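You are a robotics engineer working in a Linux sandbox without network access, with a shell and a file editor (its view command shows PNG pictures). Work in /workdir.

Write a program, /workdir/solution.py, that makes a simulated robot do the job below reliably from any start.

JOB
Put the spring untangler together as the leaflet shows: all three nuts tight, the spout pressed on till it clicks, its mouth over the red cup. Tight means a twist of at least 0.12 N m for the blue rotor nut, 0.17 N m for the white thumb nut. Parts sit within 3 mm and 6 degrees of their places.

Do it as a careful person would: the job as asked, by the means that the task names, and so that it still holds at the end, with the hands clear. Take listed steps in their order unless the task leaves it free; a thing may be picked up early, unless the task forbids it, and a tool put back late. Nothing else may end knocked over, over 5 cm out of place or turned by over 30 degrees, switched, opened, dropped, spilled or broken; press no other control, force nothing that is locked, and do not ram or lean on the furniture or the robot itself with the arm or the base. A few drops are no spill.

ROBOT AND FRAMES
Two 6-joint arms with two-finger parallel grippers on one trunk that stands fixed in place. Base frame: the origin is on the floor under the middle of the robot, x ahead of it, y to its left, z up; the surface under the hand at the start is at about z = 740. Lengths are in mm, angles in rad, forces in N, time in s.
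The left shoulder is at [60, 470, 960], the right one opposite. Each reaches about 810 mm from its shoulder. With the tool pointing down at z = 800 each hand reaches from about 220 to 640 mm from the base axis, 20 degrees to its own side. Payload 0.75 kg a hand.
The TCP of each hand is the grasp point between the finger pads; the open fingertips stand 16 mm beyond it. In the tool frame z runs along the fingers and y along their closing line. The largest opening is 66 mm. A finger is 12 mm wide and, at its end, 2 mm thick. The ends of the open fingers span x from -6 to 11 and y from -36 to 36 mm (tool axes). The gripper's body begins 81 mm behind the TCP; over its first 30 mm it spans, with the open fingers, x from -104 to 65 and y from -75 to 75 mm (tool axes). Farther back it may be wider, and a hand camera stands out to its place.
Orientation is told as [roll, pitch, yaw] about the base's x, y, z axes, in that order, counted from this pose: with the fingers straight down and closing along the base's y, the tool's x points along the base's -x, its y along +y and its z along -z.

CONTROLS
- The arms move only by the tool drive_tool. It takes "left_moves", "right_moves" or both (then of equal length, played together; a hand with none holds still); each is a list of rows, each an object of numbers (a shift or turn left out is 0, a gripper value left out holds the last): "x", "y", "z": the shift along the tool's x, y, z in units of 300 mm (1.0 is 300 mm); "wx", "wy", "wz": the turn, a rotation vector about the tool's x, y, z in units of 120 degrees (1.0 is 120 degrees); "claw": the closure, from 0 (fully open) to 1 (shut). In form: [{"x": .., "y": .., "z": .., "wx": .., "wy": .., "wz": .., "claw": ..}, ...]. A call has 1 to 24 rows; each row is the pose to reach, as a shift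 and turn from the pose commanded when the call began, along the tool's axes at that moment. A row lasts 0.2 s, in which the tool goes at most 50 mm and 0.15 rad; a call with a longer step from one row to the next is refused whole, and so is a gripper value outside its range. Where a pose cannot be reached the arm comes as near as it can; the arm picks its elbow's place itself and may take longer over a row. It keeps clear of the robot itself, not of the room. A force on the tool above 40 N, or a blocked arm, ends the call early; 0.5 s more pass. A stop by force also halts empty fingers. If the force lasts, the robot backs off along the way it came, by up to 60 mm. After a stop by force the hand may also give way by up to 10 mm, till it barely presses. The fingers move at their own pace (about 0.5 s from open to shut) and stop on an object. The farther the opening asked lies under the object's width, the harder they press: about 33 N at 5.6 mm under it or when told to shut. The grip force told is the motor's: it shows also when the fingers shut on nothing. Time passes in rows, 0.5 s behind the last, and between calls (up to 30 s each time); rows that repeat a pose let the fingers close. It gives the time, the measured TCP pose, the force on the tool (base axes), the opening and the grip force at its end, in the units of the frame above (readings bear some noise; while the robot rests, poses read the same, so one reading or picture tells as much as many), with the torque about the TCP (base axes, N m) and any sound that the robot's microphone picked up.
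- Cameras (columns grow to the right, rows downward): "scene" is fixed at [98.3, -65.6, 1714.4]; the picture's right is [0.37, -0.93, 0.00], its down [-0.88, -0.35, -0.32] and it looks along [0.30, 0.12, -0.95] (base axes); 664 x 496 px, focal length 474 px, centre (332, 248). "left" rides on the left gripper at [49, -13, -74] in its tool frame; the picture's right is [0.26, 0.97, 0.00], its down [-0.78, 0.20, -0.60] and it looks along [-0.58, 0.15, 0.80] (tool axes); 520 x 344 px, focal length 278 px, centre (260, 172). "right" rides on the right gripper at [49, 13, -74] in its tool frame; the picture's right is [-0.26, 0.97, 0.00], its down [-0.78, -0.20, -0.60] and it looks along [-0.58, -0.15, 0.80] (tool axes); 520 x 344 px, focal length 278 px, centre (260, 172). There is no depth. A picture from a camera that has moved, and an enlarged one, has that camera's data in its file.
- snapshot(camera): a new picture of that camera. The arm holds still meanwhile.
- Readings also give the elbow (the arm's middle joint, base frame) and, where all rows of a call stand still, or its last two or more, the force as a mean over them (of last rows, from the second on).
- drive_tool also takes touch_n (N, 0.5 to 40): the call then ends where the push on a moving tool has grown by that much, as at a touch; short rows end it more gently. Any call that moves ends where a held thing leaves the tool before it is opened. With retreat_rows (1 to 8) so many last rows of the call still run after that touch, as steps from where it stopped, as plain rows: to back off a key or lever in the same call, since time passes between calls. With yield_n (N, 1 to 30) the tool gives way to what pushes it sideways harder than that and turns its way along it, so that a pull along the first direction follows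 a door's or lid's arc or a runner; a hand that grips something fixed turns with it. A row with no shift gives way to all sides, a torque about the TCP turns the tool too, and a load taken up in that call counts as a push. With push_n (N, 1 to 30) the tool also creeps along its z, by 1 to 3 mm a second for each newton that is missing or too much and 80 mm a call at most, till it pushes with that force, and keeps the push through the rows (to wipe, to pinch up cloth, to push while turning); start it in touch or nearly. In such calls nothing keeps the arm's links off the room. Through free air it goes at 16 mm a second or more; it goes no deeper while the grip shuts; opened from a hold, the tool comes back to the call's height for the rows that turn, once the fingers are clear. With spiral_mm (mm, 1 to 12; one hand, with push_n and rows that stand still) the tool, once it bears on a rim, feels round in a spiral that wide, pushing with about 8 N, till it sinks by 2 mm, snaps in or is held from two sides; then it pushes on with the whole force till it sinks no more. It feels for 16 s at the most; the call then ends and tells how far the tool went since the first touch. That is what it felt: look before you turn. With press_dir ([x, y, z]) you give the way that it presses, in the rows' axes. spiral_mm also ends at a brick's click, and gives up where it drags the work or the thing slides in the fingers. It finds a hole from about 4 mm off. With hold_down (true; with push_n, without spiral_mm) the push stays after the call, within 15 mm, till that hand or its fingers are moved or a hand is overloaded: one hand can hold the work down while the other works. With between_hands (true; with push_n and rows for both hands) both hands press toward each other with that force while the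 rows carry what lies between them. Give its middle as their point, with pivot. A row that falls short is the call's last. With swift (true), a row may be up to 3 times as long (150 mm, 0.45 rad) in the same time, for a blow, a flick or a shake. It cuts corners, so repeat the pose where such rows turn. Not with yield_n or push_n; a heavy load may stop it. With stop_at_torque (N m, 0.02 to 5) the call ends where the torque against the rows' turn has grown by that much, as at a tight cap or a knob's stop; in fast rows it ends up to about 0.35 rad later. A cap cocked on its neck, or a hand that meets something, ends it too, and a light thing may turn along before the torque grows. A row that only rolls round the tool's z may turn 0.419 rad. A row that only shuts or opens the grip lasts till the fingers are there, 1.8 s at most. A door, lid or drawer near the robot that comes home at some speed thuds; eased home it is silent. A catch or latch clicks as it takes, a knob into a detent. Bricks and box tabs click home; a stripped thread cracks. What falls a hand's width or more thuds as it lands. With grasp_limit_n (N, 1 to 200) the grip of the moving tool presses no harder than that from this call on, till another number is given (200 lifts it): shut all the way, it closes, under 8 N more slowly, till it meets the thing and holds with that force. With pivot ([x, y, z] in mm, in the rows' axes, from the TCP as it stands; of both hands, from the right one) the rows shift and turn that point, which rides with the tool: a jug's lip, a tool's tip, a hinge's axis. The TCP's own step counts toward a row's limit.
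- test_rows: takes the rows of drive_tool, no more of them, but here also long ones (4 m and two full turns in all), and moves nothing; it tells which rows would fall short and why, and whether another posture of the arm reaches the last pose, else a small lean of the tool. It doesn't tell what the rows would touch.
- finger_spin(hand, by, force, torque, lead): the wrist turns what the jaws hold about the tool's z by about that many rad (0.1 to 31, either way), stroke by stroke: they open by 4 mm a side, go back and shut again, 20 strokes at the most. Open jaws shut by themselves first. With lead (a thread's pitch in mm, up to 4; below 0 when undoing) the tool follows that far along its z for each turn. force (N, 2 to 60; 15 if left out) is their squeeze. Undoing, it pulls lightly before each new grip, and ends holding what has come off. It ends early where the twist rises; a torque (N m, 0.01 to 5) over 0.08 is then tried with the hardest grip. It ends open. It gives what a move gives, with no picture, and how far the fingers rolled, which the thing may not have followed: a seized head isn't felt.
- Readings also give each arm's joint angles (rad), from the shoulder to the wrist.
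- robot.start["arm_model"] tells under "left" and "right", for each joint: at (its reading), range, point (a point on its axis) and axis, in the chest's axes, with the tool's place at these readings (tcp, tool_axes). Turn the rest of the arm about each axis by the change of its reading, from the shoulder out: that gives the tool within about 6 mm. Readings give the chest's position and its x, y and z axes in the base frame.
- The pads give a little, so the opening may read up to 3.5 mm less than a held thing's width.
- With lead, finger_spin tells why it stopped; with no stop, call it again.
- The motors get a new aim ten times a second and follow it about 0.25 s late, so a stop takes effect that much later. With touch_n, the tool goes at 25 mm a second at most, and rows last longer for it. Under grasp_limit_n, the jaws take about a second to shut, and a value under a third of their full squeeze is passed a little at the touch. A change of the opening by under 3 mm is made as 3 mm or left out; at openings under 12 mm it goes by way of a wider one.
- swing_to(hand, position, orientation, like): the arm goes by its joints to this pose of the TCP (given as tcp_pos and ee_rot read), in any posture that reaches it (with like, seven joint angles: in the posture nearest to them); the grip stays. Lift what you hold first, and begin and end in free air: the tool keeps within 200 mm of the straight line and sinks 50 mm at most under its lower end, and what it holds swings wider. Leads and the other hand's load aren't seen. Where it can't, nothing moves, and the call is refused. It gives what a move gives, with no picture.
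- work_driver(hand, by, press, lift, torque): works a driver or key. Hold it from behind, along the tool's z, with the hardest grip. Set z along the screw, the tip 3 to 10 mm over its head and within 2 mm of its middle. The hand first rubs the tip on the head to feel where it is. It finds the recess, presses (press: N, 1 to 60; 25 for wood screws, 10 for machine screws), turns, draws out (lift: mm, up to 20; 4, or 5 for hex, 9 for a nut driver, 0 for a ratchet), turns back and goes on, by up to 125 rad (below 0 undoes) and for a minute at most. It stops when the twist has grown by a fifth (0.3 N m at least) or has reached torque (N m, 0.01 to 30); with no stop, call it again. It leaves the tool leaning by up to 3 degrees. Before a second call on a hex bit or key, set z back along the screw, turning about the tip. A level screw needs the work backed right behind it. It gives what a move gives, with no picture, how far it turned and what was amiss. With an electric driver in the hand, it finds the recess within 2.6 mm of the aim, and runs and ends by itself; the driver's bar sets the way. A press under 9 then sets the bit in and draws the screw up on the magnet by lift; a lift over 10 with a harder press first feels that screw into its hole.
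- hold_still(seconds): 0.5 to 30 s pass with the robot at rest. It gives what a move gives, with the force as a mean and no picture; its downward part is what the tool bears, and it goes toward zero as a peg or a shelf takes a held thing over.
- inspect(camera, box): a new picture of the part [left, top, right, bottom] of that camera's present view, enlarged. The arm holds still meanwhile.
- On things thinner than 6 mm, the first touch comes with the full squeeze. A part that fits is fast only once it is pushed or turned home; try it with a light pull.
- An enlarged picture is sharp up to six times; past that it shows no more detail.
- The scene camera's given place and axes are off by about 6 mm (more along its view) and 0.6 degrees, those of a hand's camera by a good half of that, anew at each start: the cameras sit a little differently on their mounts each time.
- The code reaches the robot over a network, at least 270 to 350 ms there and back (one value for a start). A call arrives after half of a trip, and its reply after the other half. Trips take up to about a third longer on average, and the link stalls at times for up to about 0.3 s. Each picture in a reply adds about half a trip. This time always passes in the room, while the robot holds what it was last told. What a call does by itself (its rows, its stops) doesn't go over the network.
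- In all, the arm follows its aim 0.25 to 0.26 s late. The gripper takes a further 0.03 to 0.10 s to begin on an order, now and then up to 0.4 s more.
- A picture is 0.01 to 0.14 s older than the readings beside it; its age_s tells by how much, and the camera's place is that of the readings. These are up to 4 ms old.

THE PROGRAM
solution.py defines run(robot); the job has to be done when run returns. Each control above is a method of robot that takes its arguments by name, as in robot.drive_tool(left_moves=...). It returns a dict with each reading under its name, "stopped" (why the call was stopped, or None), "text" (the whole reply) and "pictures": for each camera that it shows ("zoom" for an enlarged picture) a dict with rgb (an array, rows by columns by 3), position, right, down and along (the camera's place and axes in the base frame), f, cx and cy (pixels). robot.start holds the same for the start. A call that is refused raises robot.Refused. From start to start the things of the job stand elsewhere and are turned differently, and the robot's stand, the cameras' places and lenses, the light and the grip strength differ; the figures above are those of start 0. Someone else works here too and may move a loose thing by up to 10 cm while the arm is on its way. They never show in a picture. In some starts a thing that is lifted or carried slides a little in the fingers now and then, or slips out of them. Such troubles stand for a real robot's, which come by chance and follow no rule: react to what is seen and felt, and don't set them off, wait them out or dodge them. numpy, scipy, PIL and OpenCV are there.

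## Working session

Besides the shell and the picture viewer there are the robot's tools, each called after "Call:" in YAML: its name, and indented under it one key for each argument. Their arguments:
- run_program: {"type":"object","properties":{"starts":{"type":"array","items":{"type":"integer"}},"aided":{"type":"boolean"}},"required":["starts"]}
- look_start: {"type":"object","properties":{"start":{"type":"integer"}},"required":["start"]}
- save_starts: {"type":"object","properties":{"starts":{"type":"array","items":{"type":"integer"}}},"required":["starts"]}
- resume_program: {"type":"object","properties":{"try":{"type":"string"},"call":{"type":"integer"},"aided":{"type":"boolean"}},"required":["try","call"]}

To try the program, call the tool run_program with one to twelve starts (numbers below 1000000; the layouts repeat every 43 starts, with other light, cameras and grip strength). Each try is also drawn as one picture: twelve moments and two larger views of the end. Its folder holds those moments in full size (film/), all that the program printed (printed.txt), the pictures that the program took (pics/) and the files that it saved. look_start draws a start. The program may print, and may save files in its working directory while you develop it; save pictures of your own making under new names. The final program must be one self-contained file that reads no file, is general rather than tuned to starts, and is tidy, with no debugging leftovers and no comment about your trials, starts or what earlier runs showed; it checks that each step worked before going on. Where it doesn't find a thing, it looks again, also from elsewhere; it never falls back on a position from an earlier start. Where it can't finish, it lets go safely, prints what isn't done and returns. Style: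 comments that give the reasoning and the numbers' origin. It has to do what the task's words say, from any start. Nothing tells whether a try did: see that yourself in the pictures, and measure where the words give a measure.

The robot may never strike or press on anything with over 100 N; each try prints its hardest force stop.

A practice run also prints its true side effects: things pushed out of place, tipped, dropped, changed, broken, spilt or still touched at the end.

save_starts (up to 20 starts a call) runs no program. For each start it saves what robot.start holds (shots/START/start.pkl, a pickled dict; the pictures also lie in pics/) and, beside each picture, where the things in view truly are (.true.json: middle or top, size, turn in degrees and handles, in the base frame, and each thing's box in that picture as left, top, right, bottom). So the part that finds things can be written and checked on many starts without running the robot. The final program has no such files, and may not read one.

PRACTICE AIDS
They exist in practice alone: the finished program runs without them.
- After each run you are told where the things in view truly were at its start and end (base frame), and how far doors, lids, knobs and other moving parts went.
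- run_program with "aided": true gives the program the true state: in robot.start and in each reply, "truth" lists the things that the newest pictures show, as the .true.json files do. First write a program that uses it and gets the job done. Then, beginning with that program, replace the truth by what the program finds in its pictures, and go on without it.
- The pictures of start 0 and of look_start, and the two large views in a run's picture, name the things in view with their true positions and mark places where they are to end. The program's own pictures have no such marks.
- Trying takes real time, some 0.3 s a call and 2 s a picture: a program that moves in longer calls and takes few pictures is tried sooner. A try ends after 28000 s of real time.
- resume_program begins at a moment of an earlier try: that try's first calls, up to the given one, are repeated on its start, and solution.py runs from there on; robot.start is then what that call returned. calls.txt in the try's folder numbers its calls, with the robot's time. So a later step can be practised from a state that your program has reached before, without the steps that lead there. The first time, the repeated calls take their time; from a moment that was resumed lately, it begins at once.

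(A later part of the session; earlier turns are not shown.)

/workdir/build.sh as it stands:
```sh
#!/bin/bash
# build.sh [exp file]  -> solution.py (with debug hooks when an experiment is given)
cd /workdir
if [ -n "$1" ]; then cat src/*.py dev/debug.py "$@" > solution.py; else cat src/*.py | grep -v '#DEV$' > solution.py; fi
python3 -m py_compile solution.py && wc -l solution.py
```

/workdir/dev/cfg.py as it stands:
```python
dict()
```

View /workdir/runs/045_start34/film.png

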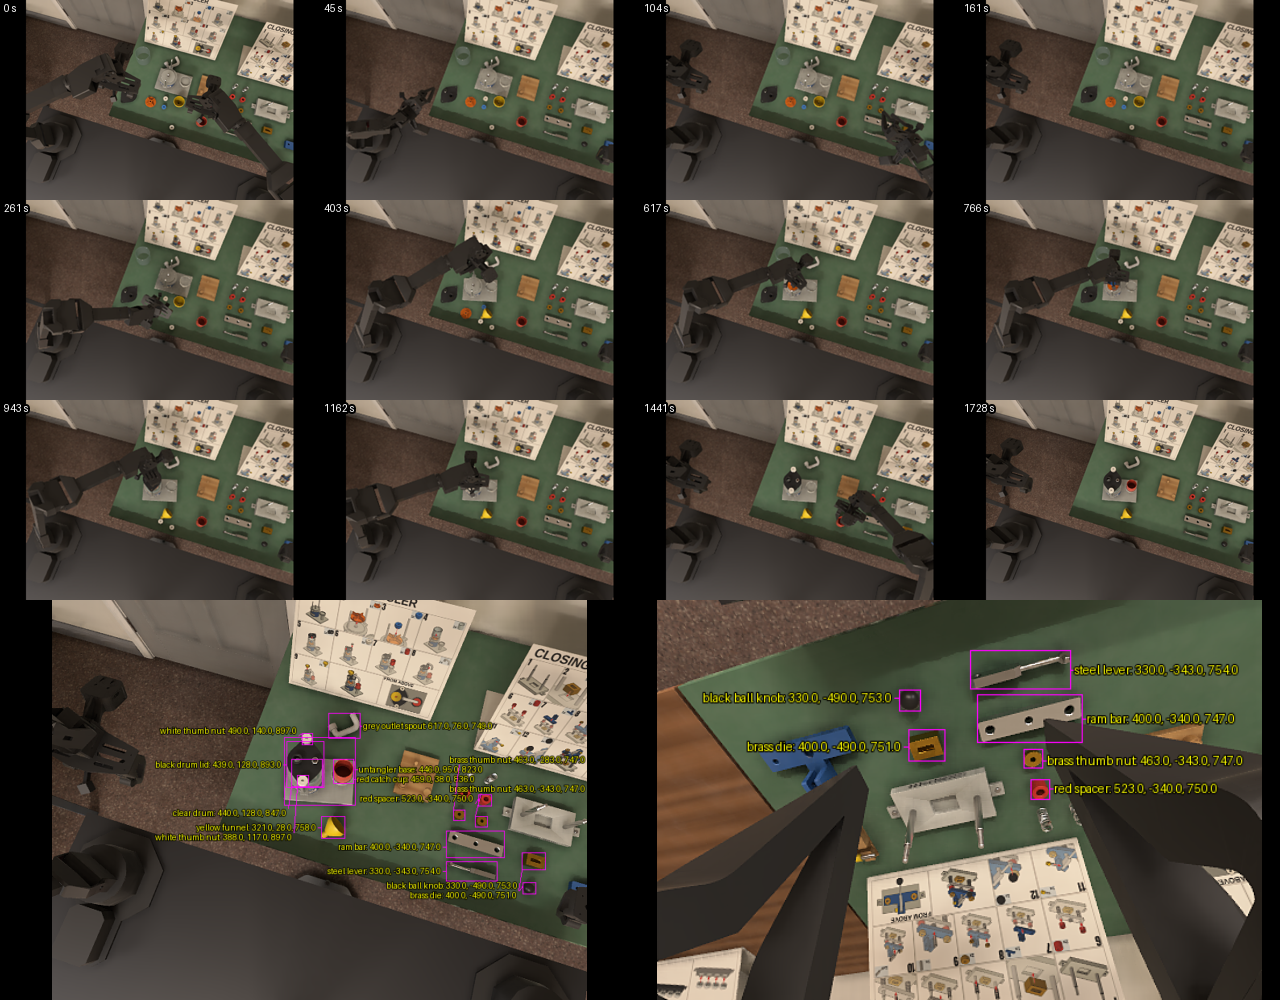

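View /workdir/runs/045_start41/film.png

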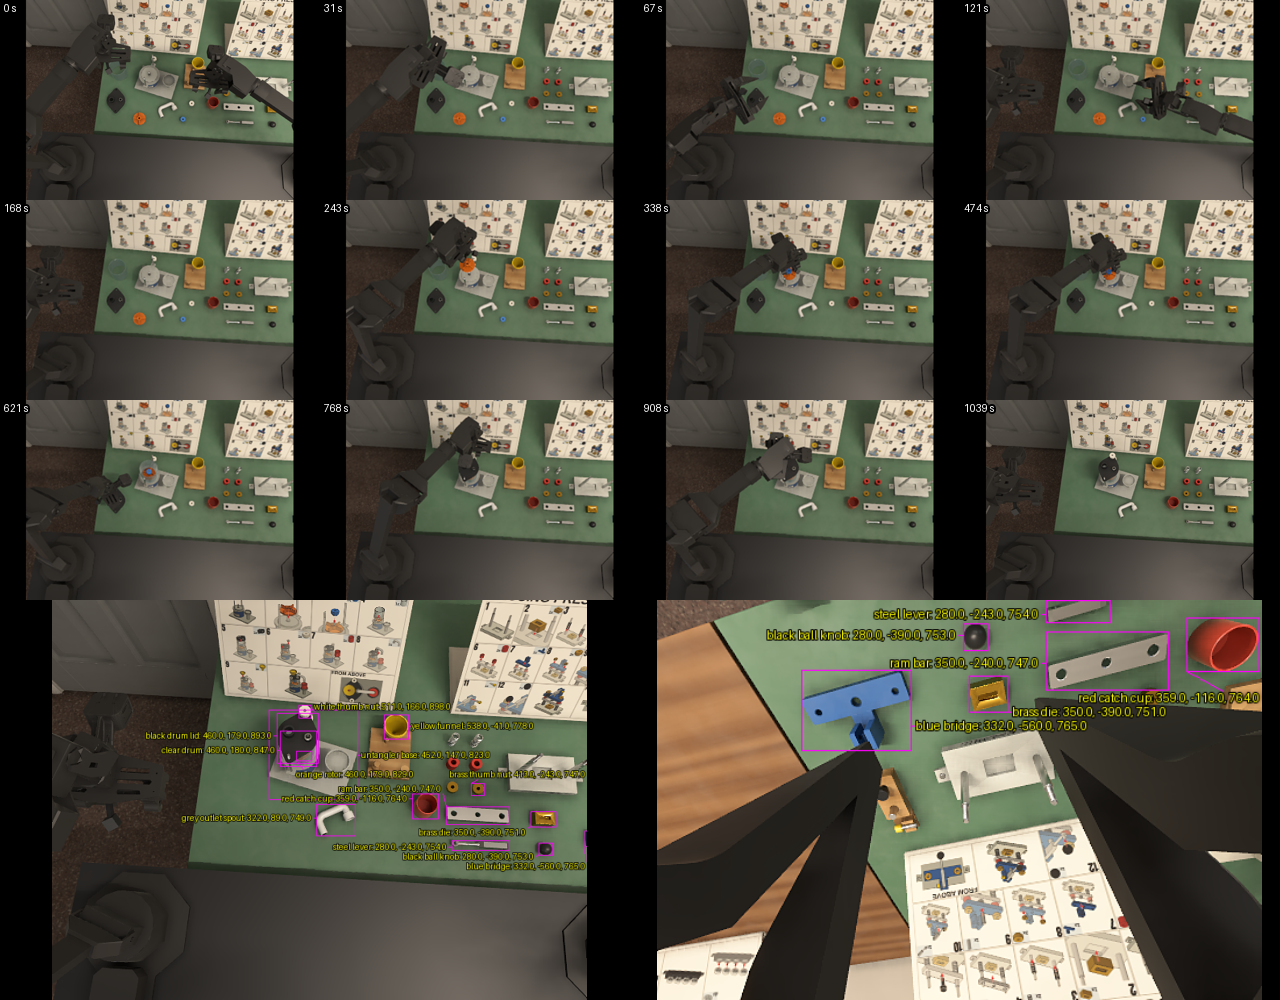

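```bash
cd /workdir && cat dev/sim.py && cat dev/debug.py dev/full.py && ls dev shots | head -80
```

```text
# sim.py [-v] ids... : kinematic dry run. id = start + 100*variant (variant 0 = the real layout)
import os, sys, json, glob
os.makedirs('/tmp/h', exist_ok=True); os.chdir('/tmp/h')
for f in sorted(glob.glob('/workdir/src/*.py')) + ['/workdir/dev/debug.py']: exec(compile(open(f).read(), f, 'exec'))
V = '-v' in sys.argv; LOG = []
def log(*a):
    LOG.append(' '.join(map(str, a)))
    if V and not LOG[-1].startswith(('  peck', '  seat', '  stroke')): print(LOG[-1], flush=True)
def tr(*a): pass
OK = dict(stopped=None, text='')
def play(self, aims, claw=None, **k):
    self.aim = aims[-1]; self.q = self.aim + sag(self.aim + sag(self.aim))
    if claw is not None: self.opening = WIDEST * (1 - claw)
    return OK
def follow(self, path, *a, **k): self.force = np.zeros(3); self.q = np.array(path[-1]); self.forget_aim(); return OK
def home_in(self, T, *a, **k):
    q = self.joints(T, self.q)
    if q is None: log('  home_in out of range'); return False
    self.q = q; self.forget_aim(); return True
Arm.play, Arm.follow, Arm.home_in = play, follow, home_in
Arm.dip = lambda s, d: s.home_in(raised(s.tool(), -d))
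Rig.snapshot = lambda s, c: None
Clutter.carve = lambda s, p: None
_init = Room.__init__
def init(self, *clouds):
    _init(self, *clouds); P = self.tree.data[1:]; self.low = (P.min(0) if len(P) else np.zeros(3)) - 42
    I = ((P - self.low) / 13).astype(int); g = np.zeros((I.max(0) if len(P) else np.zeros(3, int)) + 5, np.uint8); g[tuple(I.T)] = 1; self.g = ndimage.maximum_filter(g, 5); self.top = np.array(g.shape) - 1
def clearance(self, T, cloud, most=20.0):
    P = apply(T, cloud[:, :3]); r = cloud[:, 3]
    if most <= 20:
        I = np.minimum(np.maximum(((P - self.low) / 13).astype(int), 0), self.top); k = self.g[I[:, 0], I[:, 1], I[:, 2]] > 0; P, r = P[k], r[k]
        if not len(P): return most
        most = min(most, float((self.tree.query(P[::16], distance_upper_bound=most + 6)[0] - r[::16]).min()))
    return min(float((self.tree.query(P, distance_upper_bound=max(most, -5) + 6)[0] - r).min()), most)
Room.__init__, Room.clearance = init, clearance
_points = Clutter.points
def points(self):
    self.__dict__.setdefault('rods', {})
    if 'memo' not in self.__dict__: self.memo = _points(self)
    return self.memo
Clutter.points = points
_inland = Clutter.inland
def inland(self):
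    if 'memo2' not in self.__dict__: self.memo2 = _inland(self)
    return self.memo2
Clutter.inland = inland
RNG = np.random.default_rng(0)
class Sim(Job):
    def look_at(s, arm, part, shift): pass
    def look_at_base(s, arm, shift): return True
    def measure_held(s, arm, camera=None): return True
    def seat(s, part, *a, **k): return np.r_[0, 0, max(part.height, 0), 0, 0, 0]
    def close(s, arm, part, hold): arm.opening = hold.width
    def lower(s, arm, T): arm.home_in(T)
    def press_home(s, part, arm): part.tight = True
    def review(s): pass
    def size_up(s, arm, part): s.slide(arm, pose(ASIDE * s.other(arm).tool()[:3, 2]) @ arm.tool())
    def search(s, parts): return parts
    def set_down(s, arm, T): Job.set_down(s, arm, pose((*RNG.normal(size=2) * 1.5, 0)) @ T)
    def screw(s, part, stop_short=0.0):
        arm = s.take_nut(part); a, b = s.stroke(part, arm); s.back_off(arm); part.height = stop_short
        if abs(a - b) < 1.2: log('  SHORT STROKE', part.name, abs(a - b))
    def drag(s, grip):
        s.reach_for(s.base, grip); x = grip.hold.contact[0]
        B = s.course[-1] @ pose((x, 0, 0)) @ flat(*RNG.normal(size=2) * 3, RNG.normal() * (0.03 + 0.0006 * x), 0) @ pose((-x, 0, 0))
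        grip.arm.home_in(pose(apply(B - s.base.T, (x, 0, 0))) @ grip.arm.tool()); s.base.T = B; s.back_off(grip.arm); s.find_base(grip.arm)
        log('  by the', 'dish' if x else 'shaft')
def vary(job, rng):
    parts = [job.base] + job.parts; olds = [p.T for p in parts]
    for p in parts: p.T = None
    for p, T in zip(parts, olds):
        space = np.minimum(job.clutter.space(job.room().tree.data[1:]), job.clutter.depth(job.clutter.levels > 0))
        tree = cKDTree(job.room().tree.data[:, :2]); m = middle_of(p.name, T); free = job.clutter.depth(job.clutter.levels > 0)
        for k in range(3000):
            xy = m[:2] + rng.uniform(-1, 1, 2) * (35 if p is job.base else 60 + k / 20)
            if p is not job.base and (rng.random() < 0.15 or 'nut' in p.name): xy = rng.uniform((220, -230), (620, 300))
            A = flat(*xy, rng.uniform(-PI, PI)) @ RESTS[p.name][rng.integers(2) * (p.name == 'spout')]
            P = apply(A, skin(p.name)[::3])
            if xy[0] < 620 and free[job.clutter.cells(P)].min() > 4 and tree.query(P[:, :2])[0].min() > 8 and (p.name != 'base' or True):
                inside = [q for q in parts if q.T is not None and norm((middle_of(q.name, q.T) - middle_of(p.name, A))[:2]) < 42]
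                if not inside: break
        p.T = A
def one(i):
    global RNG; RNG = np.random.default_rng(i + int(os.environ.get('SEED', 0)))
    del LOG[:]; t0 = time.time(); DBG['robot'] = None
    job = _U(open('/workdir/dev/lay/%d.pkl' % (i % 100), 'rb')).load(); job.__class__ = Sim
    job.__dict__.update(course=[], doubts=set(), mirages=[]); job.rig.clicked = False; [p.__dict__.update(came_from=None, astray=False) for p in job.parts]
    if i >= 100 and i < 10000: vary(job, np.random.default_rng(i))
    if i >= 10000:
        rng = np.random.default_rng(i); job.draw_base_near(); del LOG[:]
        for p in [job.parts[k] for k in (rng.choice([1, 4]), 6, 8)]:
            p.T = None; tree = cKDTree(job.room().tree.data[:, :2]); k = 1 + (rng.random() < 0.3 and p.name != 'funnel')
            for _ in range(3000):
                A = flat(*rng.uniform((230, -250), (600, 300)), rng.uniform(-PI, PI)) @ RESTS[p.name][k]
                if tree.query(apply(A, skin(p.name)[::3])[:, :2])[0].min() > 8 and norm((A - job.base.T)[:2, 3]) > 100: break
            p.T = A; log('  fallen', p.name, k, A[:2, 3].round())
    if V: draw_map(job, '/tmp/h/m0.png')
    done = True
    try:
        for k, (title, step) in enumerate(job.steps()[2:]):
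            if V: print(title)
            for attempt in range(3):
                try:
                    if attempt: job.recover(afresh=attempt % 2 == 0)
                    step(); break
                except Trouble as t: log('  TROUBLE', t, [f.name for f in traceback.extract_tb(t.__traceback__)][-4:-1] if 'clear way' in str(t) else '')
            else: done = False; break
            if V and k == 0: draw_map(job, '/tmp/h/m1.png')
    except Exception: done = False; log('  TROUBLE', traceback.format_exc()[-700:])
    if V:
        draw_map(job, '/tmp/h/m2.png'); cv2.imwrite('/workdir/pics/a.png', np.hstack([cv2.resize(cv2.imread('/tmp/h/m%d.png' % k)[:, 100:860], None, fx=.6, fy=.6, interpolation=cv2.INTER_AREA) for k in range(3)]))
    moves = [l.split('moving the ')[1].split(' with')[0].replace('white nut', 'wn').replace('blue nut', 'bn') for l in LOG if 'moving the' in l]
    drags = [l.split('by ')[1].replace(' mm with the', '').replace(' hand', '').replace('.', '') for l in LOG if 'drawing' in l or 'by the' in l]
    odd = list(dict.fromkeys(l.strip() for l in LOG if 'TROUBLE' in l or 'SHORT' in l or 'range' in l or 'fallen' in l))
    return done, len(moves), '%d %s %.0fs %s | %s %s' % (i, 'ok' if done else 'FAIL', time.time() - t0, ' '.join(drags), ','.join(moves), ' ; '.join(odd))
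if __name__ == '__main__':
    from multiprocessing import Pool
    cv2.setNumThreads(1); [usable_holds(n) for n in HOLDS]
    ids = [j for a in sys.argv[1:] if a[0] != '-' for j in (range(int(a.split('-')[0]), int(a.split('-')[1]) + 1) if '-' in a else [int(a)])]
    out = []
    for r in (map(one, ids) if len(ids) == 1 else Pool(2).imap(one, ids)):
        out.append(r)
        if '-q' not in sys.argv or 'TROUBLE' in r[2] or 'SHORT' in r[2]: print(r[2], flush=True)
    print('ok', sum(r[0] for r in out), 'of', len(out), 'moves %.1f' % np.mean([r[1] for r in out]))


# ============================================================ development only
import pickle, time, os, sys, traceback
np.set_printoptions(suppress=True, linewidth=200, precision=2)
NAMES = {'untangler base': 'base', 'orange rotor': 'rotor', 'clear drum': 'drum', 'black drum lid': 'lid', 'red catch cup': 'cup',
         'yellow funnel': 'funnel', 'blue rotor nut': 'blue nut', 'white thumb nut': 'white nut', 'grey outlet spout': 'spout', 'peg board': 'board'}
DBG = dict(n=0, truth=[], fits=0, t=0, trace=open('trace.txt', 'w'), t0=time.time(), rec=[])
def tilt_of(T): return np.arccos(np.clip(T[2, 2], -1, 1))
def tr(*a): print('[%d]' % DBG['n'], *a, file=DBG['trace'], flush=True)
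def log(*a):
    tr('#', *a); line = '[%d t%.0f] ' % (DBG['n'], DBG['t']) + ' '.join(map(str, a)); open('log.txt', 'a').write(line + '\n')
    if str(a[0]).startswith(('END', 'Traceback')): print(line, flush=True)
_call = Rig.call
def call(self, name, **k):
    r = _call(self, name, **k); DBG['n'] += 1; DBG['t'] = r.get('t', DBG['t'])
    if r.get('truth'): DBG['truth'] = r['truth']
    if DBG.get('deaf'): self.clicked = False
    if DBG.get('raw'): open('raw.txt', 'a').write('[%d] %s\n%s\n' % (DBG['n'], [k for k in r if not k.startswith(('left', 'right'))], r['text']))
    for h, a in self.arms.items():
        if h + '_moves' in k or k.get('hand') == h:
            T = a.tool(); tr(name[:5], h[0], len(k.get(h + '_moves', [])), T[:3, 3].round(1), 'F', a.force, 'M', a.torque, 'o', a.opening, r.get(h + '_finger_force'),
                             {x: y for x, y in k.items() if 'moves' not in x} or '', r['stopped'] or '')
    head = r['text'].split('\nt:')[0] if not r['text'].startswith('t:') else ''
    extra = [l for l in r['text'].split('\n') if not l.startswith(('t:', 'left', 'right', 'chest', 'truth', 'taken')) and 'times;' not in l and l.strip()]
    if extra and name not in ('snapshot', 'inspect'): tr('   TEXT', ' | '.join(extra)[:600])
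    return r
Rig.call = call
_fit = fit
def fit(pictures, body, prior, cov, others=(), **k):
    t0 = time.time(); f = _fit(pictures, body, prior, cov, others, **k); p = pictures[0]
    name = next((n for n, s in SHAPES.items() if s is body[0][0]), 'fingers')
    if DBG.get('quiet'): return f
    g = gap(prior, f.T); DBG['fits'] += 1
    tr('   fit', name, p.camera, 'f%d' % p.f, 'e%.2f p%.2f a%.2f n%d' % (f.edges, f.paint, f.all_round, f.count), g[:3], g[3:] / DEG, f.T[:3, 3], '%.1fs' % (time.time() - t0))
    im = p.rgb.copy()
    for u in Sight(p, body, f.T, others).uv.round().astype(int): im[u[1], u[0]] = (255, 0, 255)
    os.makedirs('fits', exist_ok=True); cv2.imwrite('fits/%04d_%s.jpg' % (DBG['n'], name.replace(' ', '')), im[..., ::-1], [1, 92])
    if DBG.get('keep') and name not in ('fingers',):
        import copy; q = copy.copy(p); q.cache = {}; nm = {id(s): n for n, s in SHAPES.items()}
        q = dict(q.__dict__); q['blinds'] = [(nm.get(id(s), p.opening), A) for s, A in p.blinds]
        DBG['rec'].append((DBG['n'], name, q, [(nm[id(s)], A) for s, A in body], f.T, prior, cov, [(nm[id(s)], A) for s, A in others]))
    return f
def true_pose(t):
    name = NAMES[t['name']]; R = rz(t['yaw'] * DEG)
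    if name == 'base': return pose(np.array([*t['centre'][:2], 740]) - R @ [34, 0, 0], R)
    return pose((*t['centre'][:2], t['foot_top_z'][0]), R)
def show_truth(job, *names):
    ts = [t for t in DBG['truth'] if t['name'] in NAMES]; b = [t for t in ts if NAMES[t['name']] == 'base']
    for t in ts:
        if NAMES[t['name']] in names and b: log('   TRUE', NAMES[t['name']], apply(inv(true_pose(b[0])), t['centre']).round(1), 'tilt', t['tilt'], 'z', np.array(t['foot_top_z']) - 740, 'yaw', t['yaw'] - b[0]['yaw'])
def stub_survey(job):
    for arm in job.arms.values(): arm.follow(np.linspace(arm.q, arm.joints(PARKED[arm.hand]), 8)[1:])
    p = job.rig.snapshot('scene'); truth = [t for t in DBG['truth'] if t['name'] in NAMES]; job.clutter.carve(p)
    job.base.T = true_pose([t for t in truth if NAMES[t['name']] == 'base'][0]); B0 = job.base.T
    z = job.rig.close_up('scene', apply(B0, skin('base')[::50]), 20)
    f = fit([z], alone('base'), B0, seen_from(z.told, B0, 6, .6) + spread(1, 1)); job.clutter.explain(apply(B0, skin('base')))
    wide = job.calibrate([(z, inv(z.pose) @ f.T, f.information)]); job.rig.place(p); job.clutter = Clutter()
    for w in [p] + wide: job.clutter.carve(w); w.cache.clear()
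    E = job.base.T @ inv(B0)
    for t in truth:
        if NAMES[t['name']] in ('base', 'spout'): continue
        part = next(q for q in job.parts + [job.board] if q.name == NAMES[t['name']] and q.T is None); part.T = levelled(part.name, E @ true_pose(t))
    for q, T in job.things(): job.clutter.explain(apply(T, skin(q.name)))
def draw_map(job, name):
    im = np.zeros((620, 1120, 3), np.uint8); P = job.room().points; P = P[np.argsort(P[:, 2])]
    u, v = (520 - P[:, 1]).astype(int).clip(0, 1117), (760 - P[:, 0]).astype(int).clip(0, 617)
    c = cv2.applyColorMap(((P[:, 2] - 740).clip(0, 255)).astype(np.uint8)[:, None], cv2.COLORMAP_TURBO)[:, 0]
    for a, b in product((0, 1, 2), repeat=2): im[v + a, u + b] = c
    E = job.clutter.xy[abs(job.clutter.inland()) < 2.6]; im[(760 - E[:, 0]).astype(int).clip(0, 617), (520 - E[:, 1]).astype(int).clip(0, 1117)] = 255
    cv2.imwrite(name, im)
def finish():
    if DBG['rec']: pickle.dump(DBG['rec'], open('fits.pkl', 'wb'))
class _P(pickle.Pickler):
    def persistent_id(self, o):
        if o is DBG.get('robot'): return ('robot',)
        if isinstance(o, type) and globals().get(o.__name__) is o and o.__module__ == Job.__module__: return ('g', o.__name__)
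        if isinstance(o, Shape): return next((('shape', n) for n, s in SHAPES.items() if s is o), None)
        if isinstance(o, Hold): return next((('hold', n, i) for n, hs in HOLDS.items() for i, h in enumerate(hs) if h is o), None)
class _U(pickle.Unpickler):
    def persistent_load(self, k):
        return DBG['robot'] if k[0] == 'robot' else globals()[k[1]] if k[0] == 'g' else SHAPES[k[1]] if k[0] == 'shape' else HOLDS[k[1]][min(k[2], len(HOLDS[k[1]]) - 1)]
def checkpoint(job):
    DBG['robot'] = job.rig.robot
    for p in list(job.rig.lenses.values()) + list(getattr(job, 'views', [])): p.cache.clear()
    _P(open('state_%d.pkl' % DBG['n'], 'wb')).dump(job)
def restore(robot, run, n):
    DBG['robot'] = robot; DBG['n'] = n
    return _U(open('/workdir/runs/%s/state_%d.pkl' % (run, n), 'rb')).load()
DBG['homes'] = []
_home, _play = Arm.home_in, Arm.play
def play(self, aims, *a, **k):
    q, aim = self.q.copy(), self.aim.copy(); r = _play(self, aims, *a, **k)
    if DBG.get('homing') is not None: DBG['homing'].append((q, aim, self.aim.copy(), self.q.copy()))
    return r
def home_in(self, T, *a, **k):
    DBG['homing'] = []; ok = _home(self, T, *a, **k)
    DBG['homes'].append((DBG['n'], self.hand, self.joints(T, self.q), ok, a, k, DBG['homing'])); tr('   home', ok, len(DBG['homing'])); DBG['homing'] = None
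    pickle.dump(DBG['homes'], open('homes.pkl', 'wb')); return ok
Arm.play, Arm.home_in = play, home_in
DBG['moves'] = []
_follow = Arm.follow
def follow(self, path, *a, **k):
    q0, aim0 = self.q.copy(), self.aim.copy(); r = _follow(self, path, *a, **k)
    DBG['moves'].append((DBG['n'], self.hand, q0, aim0, np.array(path), self.aim.copy(), self.q.copy(), r['stopped'], sys._getframe(1).f_code.co_name, sys._getframe(3).f_code.co_name))
    pickle.dump(DBG['moves'], open('moves.pkl', 'wb')); return r
Arm.follow = follow
def check_truth(job):
    """Compares the believed poses of the loose parts with the truth."""
    ts = [t for t in DBG['truth'] if t['name'] in NAMES]
    b = [t for t in ts if NAMES[t['name']] == 'base']
    if not b or job.base.T is None: return
    E = job.base.T @ inv(true_pose(b[0])); out = []
    for p in job.loose() + [job.board] * (job.board.T is not None):
        c = [apply(E, t['centre']) for t in ts if NAMES[t['name']] == p.name]
        if c: out.append('%s %.0f/%.0f' % (p.name, min(norm(x - middle_of(p.name, p.T)) for x in c), tilt_of(p.T) / DEG))
    log('   off/tilt:', ', '.join(out))
def go_on(job, first, last=99):
    steps = job.steps(); k = first
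    try:
        while k < min(len(steps), last):
            job.next_step = k; checkpoint(job); log('STEP', k, steps[k][0])
            if not job.persist(steps[k][1]): break
            if k == 1: draw_map(job, 'map.png'); check_truth(job)
            k += 1
        job.leave()
    except Exception:
        log(traceback.format_exc()[-1500:])
    log('END at step', k, 'of', len(steps)); finish()
def run(robot):
    cfg = eval(open('/workdir/dev/cfg.py').read())
    for n, drops in cfg.get('drops', {}).items():
        if cfg.get('resume') or norm(np.subtract(pickle.load(open('/workdir/shots/%d/start.pkl' % n, 'rb'))['left_tcp_pos'], robot.start['left_tcp_pos'])) < 0.5: DBG['drops'] = dict(drops)
    DBG.update(cfg.get('dbg', {}))
    if cfg.get('resume'):
        job = restore(robot, *cfg['resume']); go_on(job, job.next_step, cfg.get('last', 99))
    else: go_on(Job(robot), 0, cfg.get('last', 99))
_put_on = Fitter.put_on
def put_on(self, part, arm):
    if part.name in DBG.get('drops', {}):
        T = self.carried(part, self.grip_of(arm), self.base.T @ part.place, self.room(), part.turns, part.hover)
        at = self.base.T[:3, :3] @ DBG['drops'].pop(part.name)
        self.travel(arm, pose(at * (1, 1, 0)) @ raised(T, part.hover) @ inv(arm.holding[1]))
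        self.slide(arm, pose(at) @ raised(T, part.hover) @ inv(arm.holding[1]))
        log('  TEST DROP', part.name); arm.open_to(part.hold.opening, grasp_limit_n=200); self.feel_held(arm, True)
    _put_on(self, part, arm)
Fitter.put_on = put_on
_press = Fitter.press_home
def press_home(self, part, arm):
    if DBG.pop('nopress', 0) and not self.rig.clicked:
        arm.relax(); fast = self.is_fast(arm); log('  TEST fast', fast)
        if not fast: raise Trouble('TEST loose')
    _press(self, part, arm)
Fitter.press_home = press_home
dev:
all.sh
an1.py
an2.py
an3.py
an4.py
an5.py
an6.py
base0.py
cal1.pkl
cal1.py
cal2.py
cal3.pkl
cal3.py
cal4.py
casts.py
casts2.py
cfg.py
debug.py
ed.py
err1.pkl
err4.pkl
err8.pkl
exp1.py
exp2.py
exp3.py
exp4.py
exp5.py
exp6.py
fake.py
fing0.py
fing1.py
fit0.py
full.py
geo1.pkl
geo1.py
geo2.pkl
geo2.py
geo3.py
lag.py
lag1.py
lay
lg.sh
lib.py
load10.py
old_70_job.py
replay.py
resurvey.py
roof.py
rs.sh
sh.py
sim.py
st.py
swivel.py
t1.py
t2.py
t3.py
t4.py
t5.py
tr.sh
why.py

shots:
0
1
10
100
101
102
103
104
105
106
107
108
109
11
110
111
112
```

```bash
cd /workdir && ls dev/lay | sort -n | tr '\n' ' '; echo; ls -la dev/lay | head -5; cat dev/why.py; cat dev/ed.py; cp solution.py /tmp/clean_045.py; cp -r src /tmp/src_045; echo "dict(last=2)" > dev/cfg.py; ./build.sh dev/full.py
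```

```text
0.pkl 1.pkl 2.pkl 3.pkl 4.pkl 5.pkl 6.pkl 7.pkl 8.pkl 9.pkl 10.pkl 11.pkl 12.pkl 13.pkl 14.pkl 15.pkl 16.pkl 17.pkl 
total 48752
drwxr-xr-x 2 agent agent    4096 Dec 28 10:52 .
drwxr-xr-x 3 agent agent    4096 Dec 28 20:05 ..
-rw-r--r-- 1 agent agent 2771863 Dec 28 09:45 0.pkl
-rw-r--r-- 1 agent agent 2771863 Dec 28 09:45 1.pkl
# why.py id name : runs the harness, then lists the best grips on a part and what limits them
import sys; I, NAME = int(sys.argv[1]), sys.argv[2]; sys.argv=['x']
exec(open('/workdir/dev/sim.py').read().split("if __name__")[0].replace("    done = True\n", "    done = True; globals()['JOB'] = job\n"))
print(one(I)[2]); job = JOB
for p in job.loose():
    if p.name == NAME:
        print(p.name,p.T[:3,3],tilt_of(p.T)/DEG, 'grips', len(job.grips(p,p.T,job.room([p]))))
        room=job.room([p]); res=[]
        rooms={'clutter':Room(job.clutter.points()), 'plat': Room(PLATFORM), **{q.name+str(i):Room(apply(T,skin(q.name))) for i,(q,T) in enumerate(job.things([p]))}}
        for arm,hold in product(job.arms.values(),usable_holds(p.name)+usable_holds(p.name,True)):
            for S in p.same:
                tool=p.T@S@hold.G
                if tool[2,2]<-0.5 and strain(arm,tool)[0]<np.inf:
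                    cl=gripper(hold.opening)
                    ways=[tool,backed(tool,20),raised(tool,20),backed(tool,HOVER),raised(tool,45)]
                    cs=[room.clearance(w,cl) for w in ways]
                    res.append((min(cs),above_table(tool,cl),arm.hand,hold.contact,max(strain(arm,w)[0] for w in ways),ways[np.argmin(cs)],cl,hold.opening,np.argmin(cs)))
        res.sort(key=lambda r:-r[0]); print(len(res), 'reachable; holds', len(usable_holds(p.name)), 'of', len(HOLDS[p.name]))
        for r in res[:6]:
            print(round(r[0],1),round(r[1],1),r[2],r[3],round(r[4],1),'open',r[7],'way',r[8],{k:round(R.clearance(r[5],r[6]),1) for k,R in rooms.items() if R.clearance(r[5],r[6])<6})
def sub(f, a, b):
    s = open('/workdir/src/' + f).read(); assert s.count(a) == 1, (f, a, s.count(a)); open('/workdir/src/' + f, 'w').write(s.replace(a, b))
def between(f, a, b, new):
    s = open('/workdir/src/' + f).read(); assert s.count(a) == 1, (f, a); i = s.index(a); j = s.index(b, i + 1) if b else len(s)
    open('/workdir/src/' + f, 'w').write(s[:i] + new + s[j:])
3051 solution.py
```

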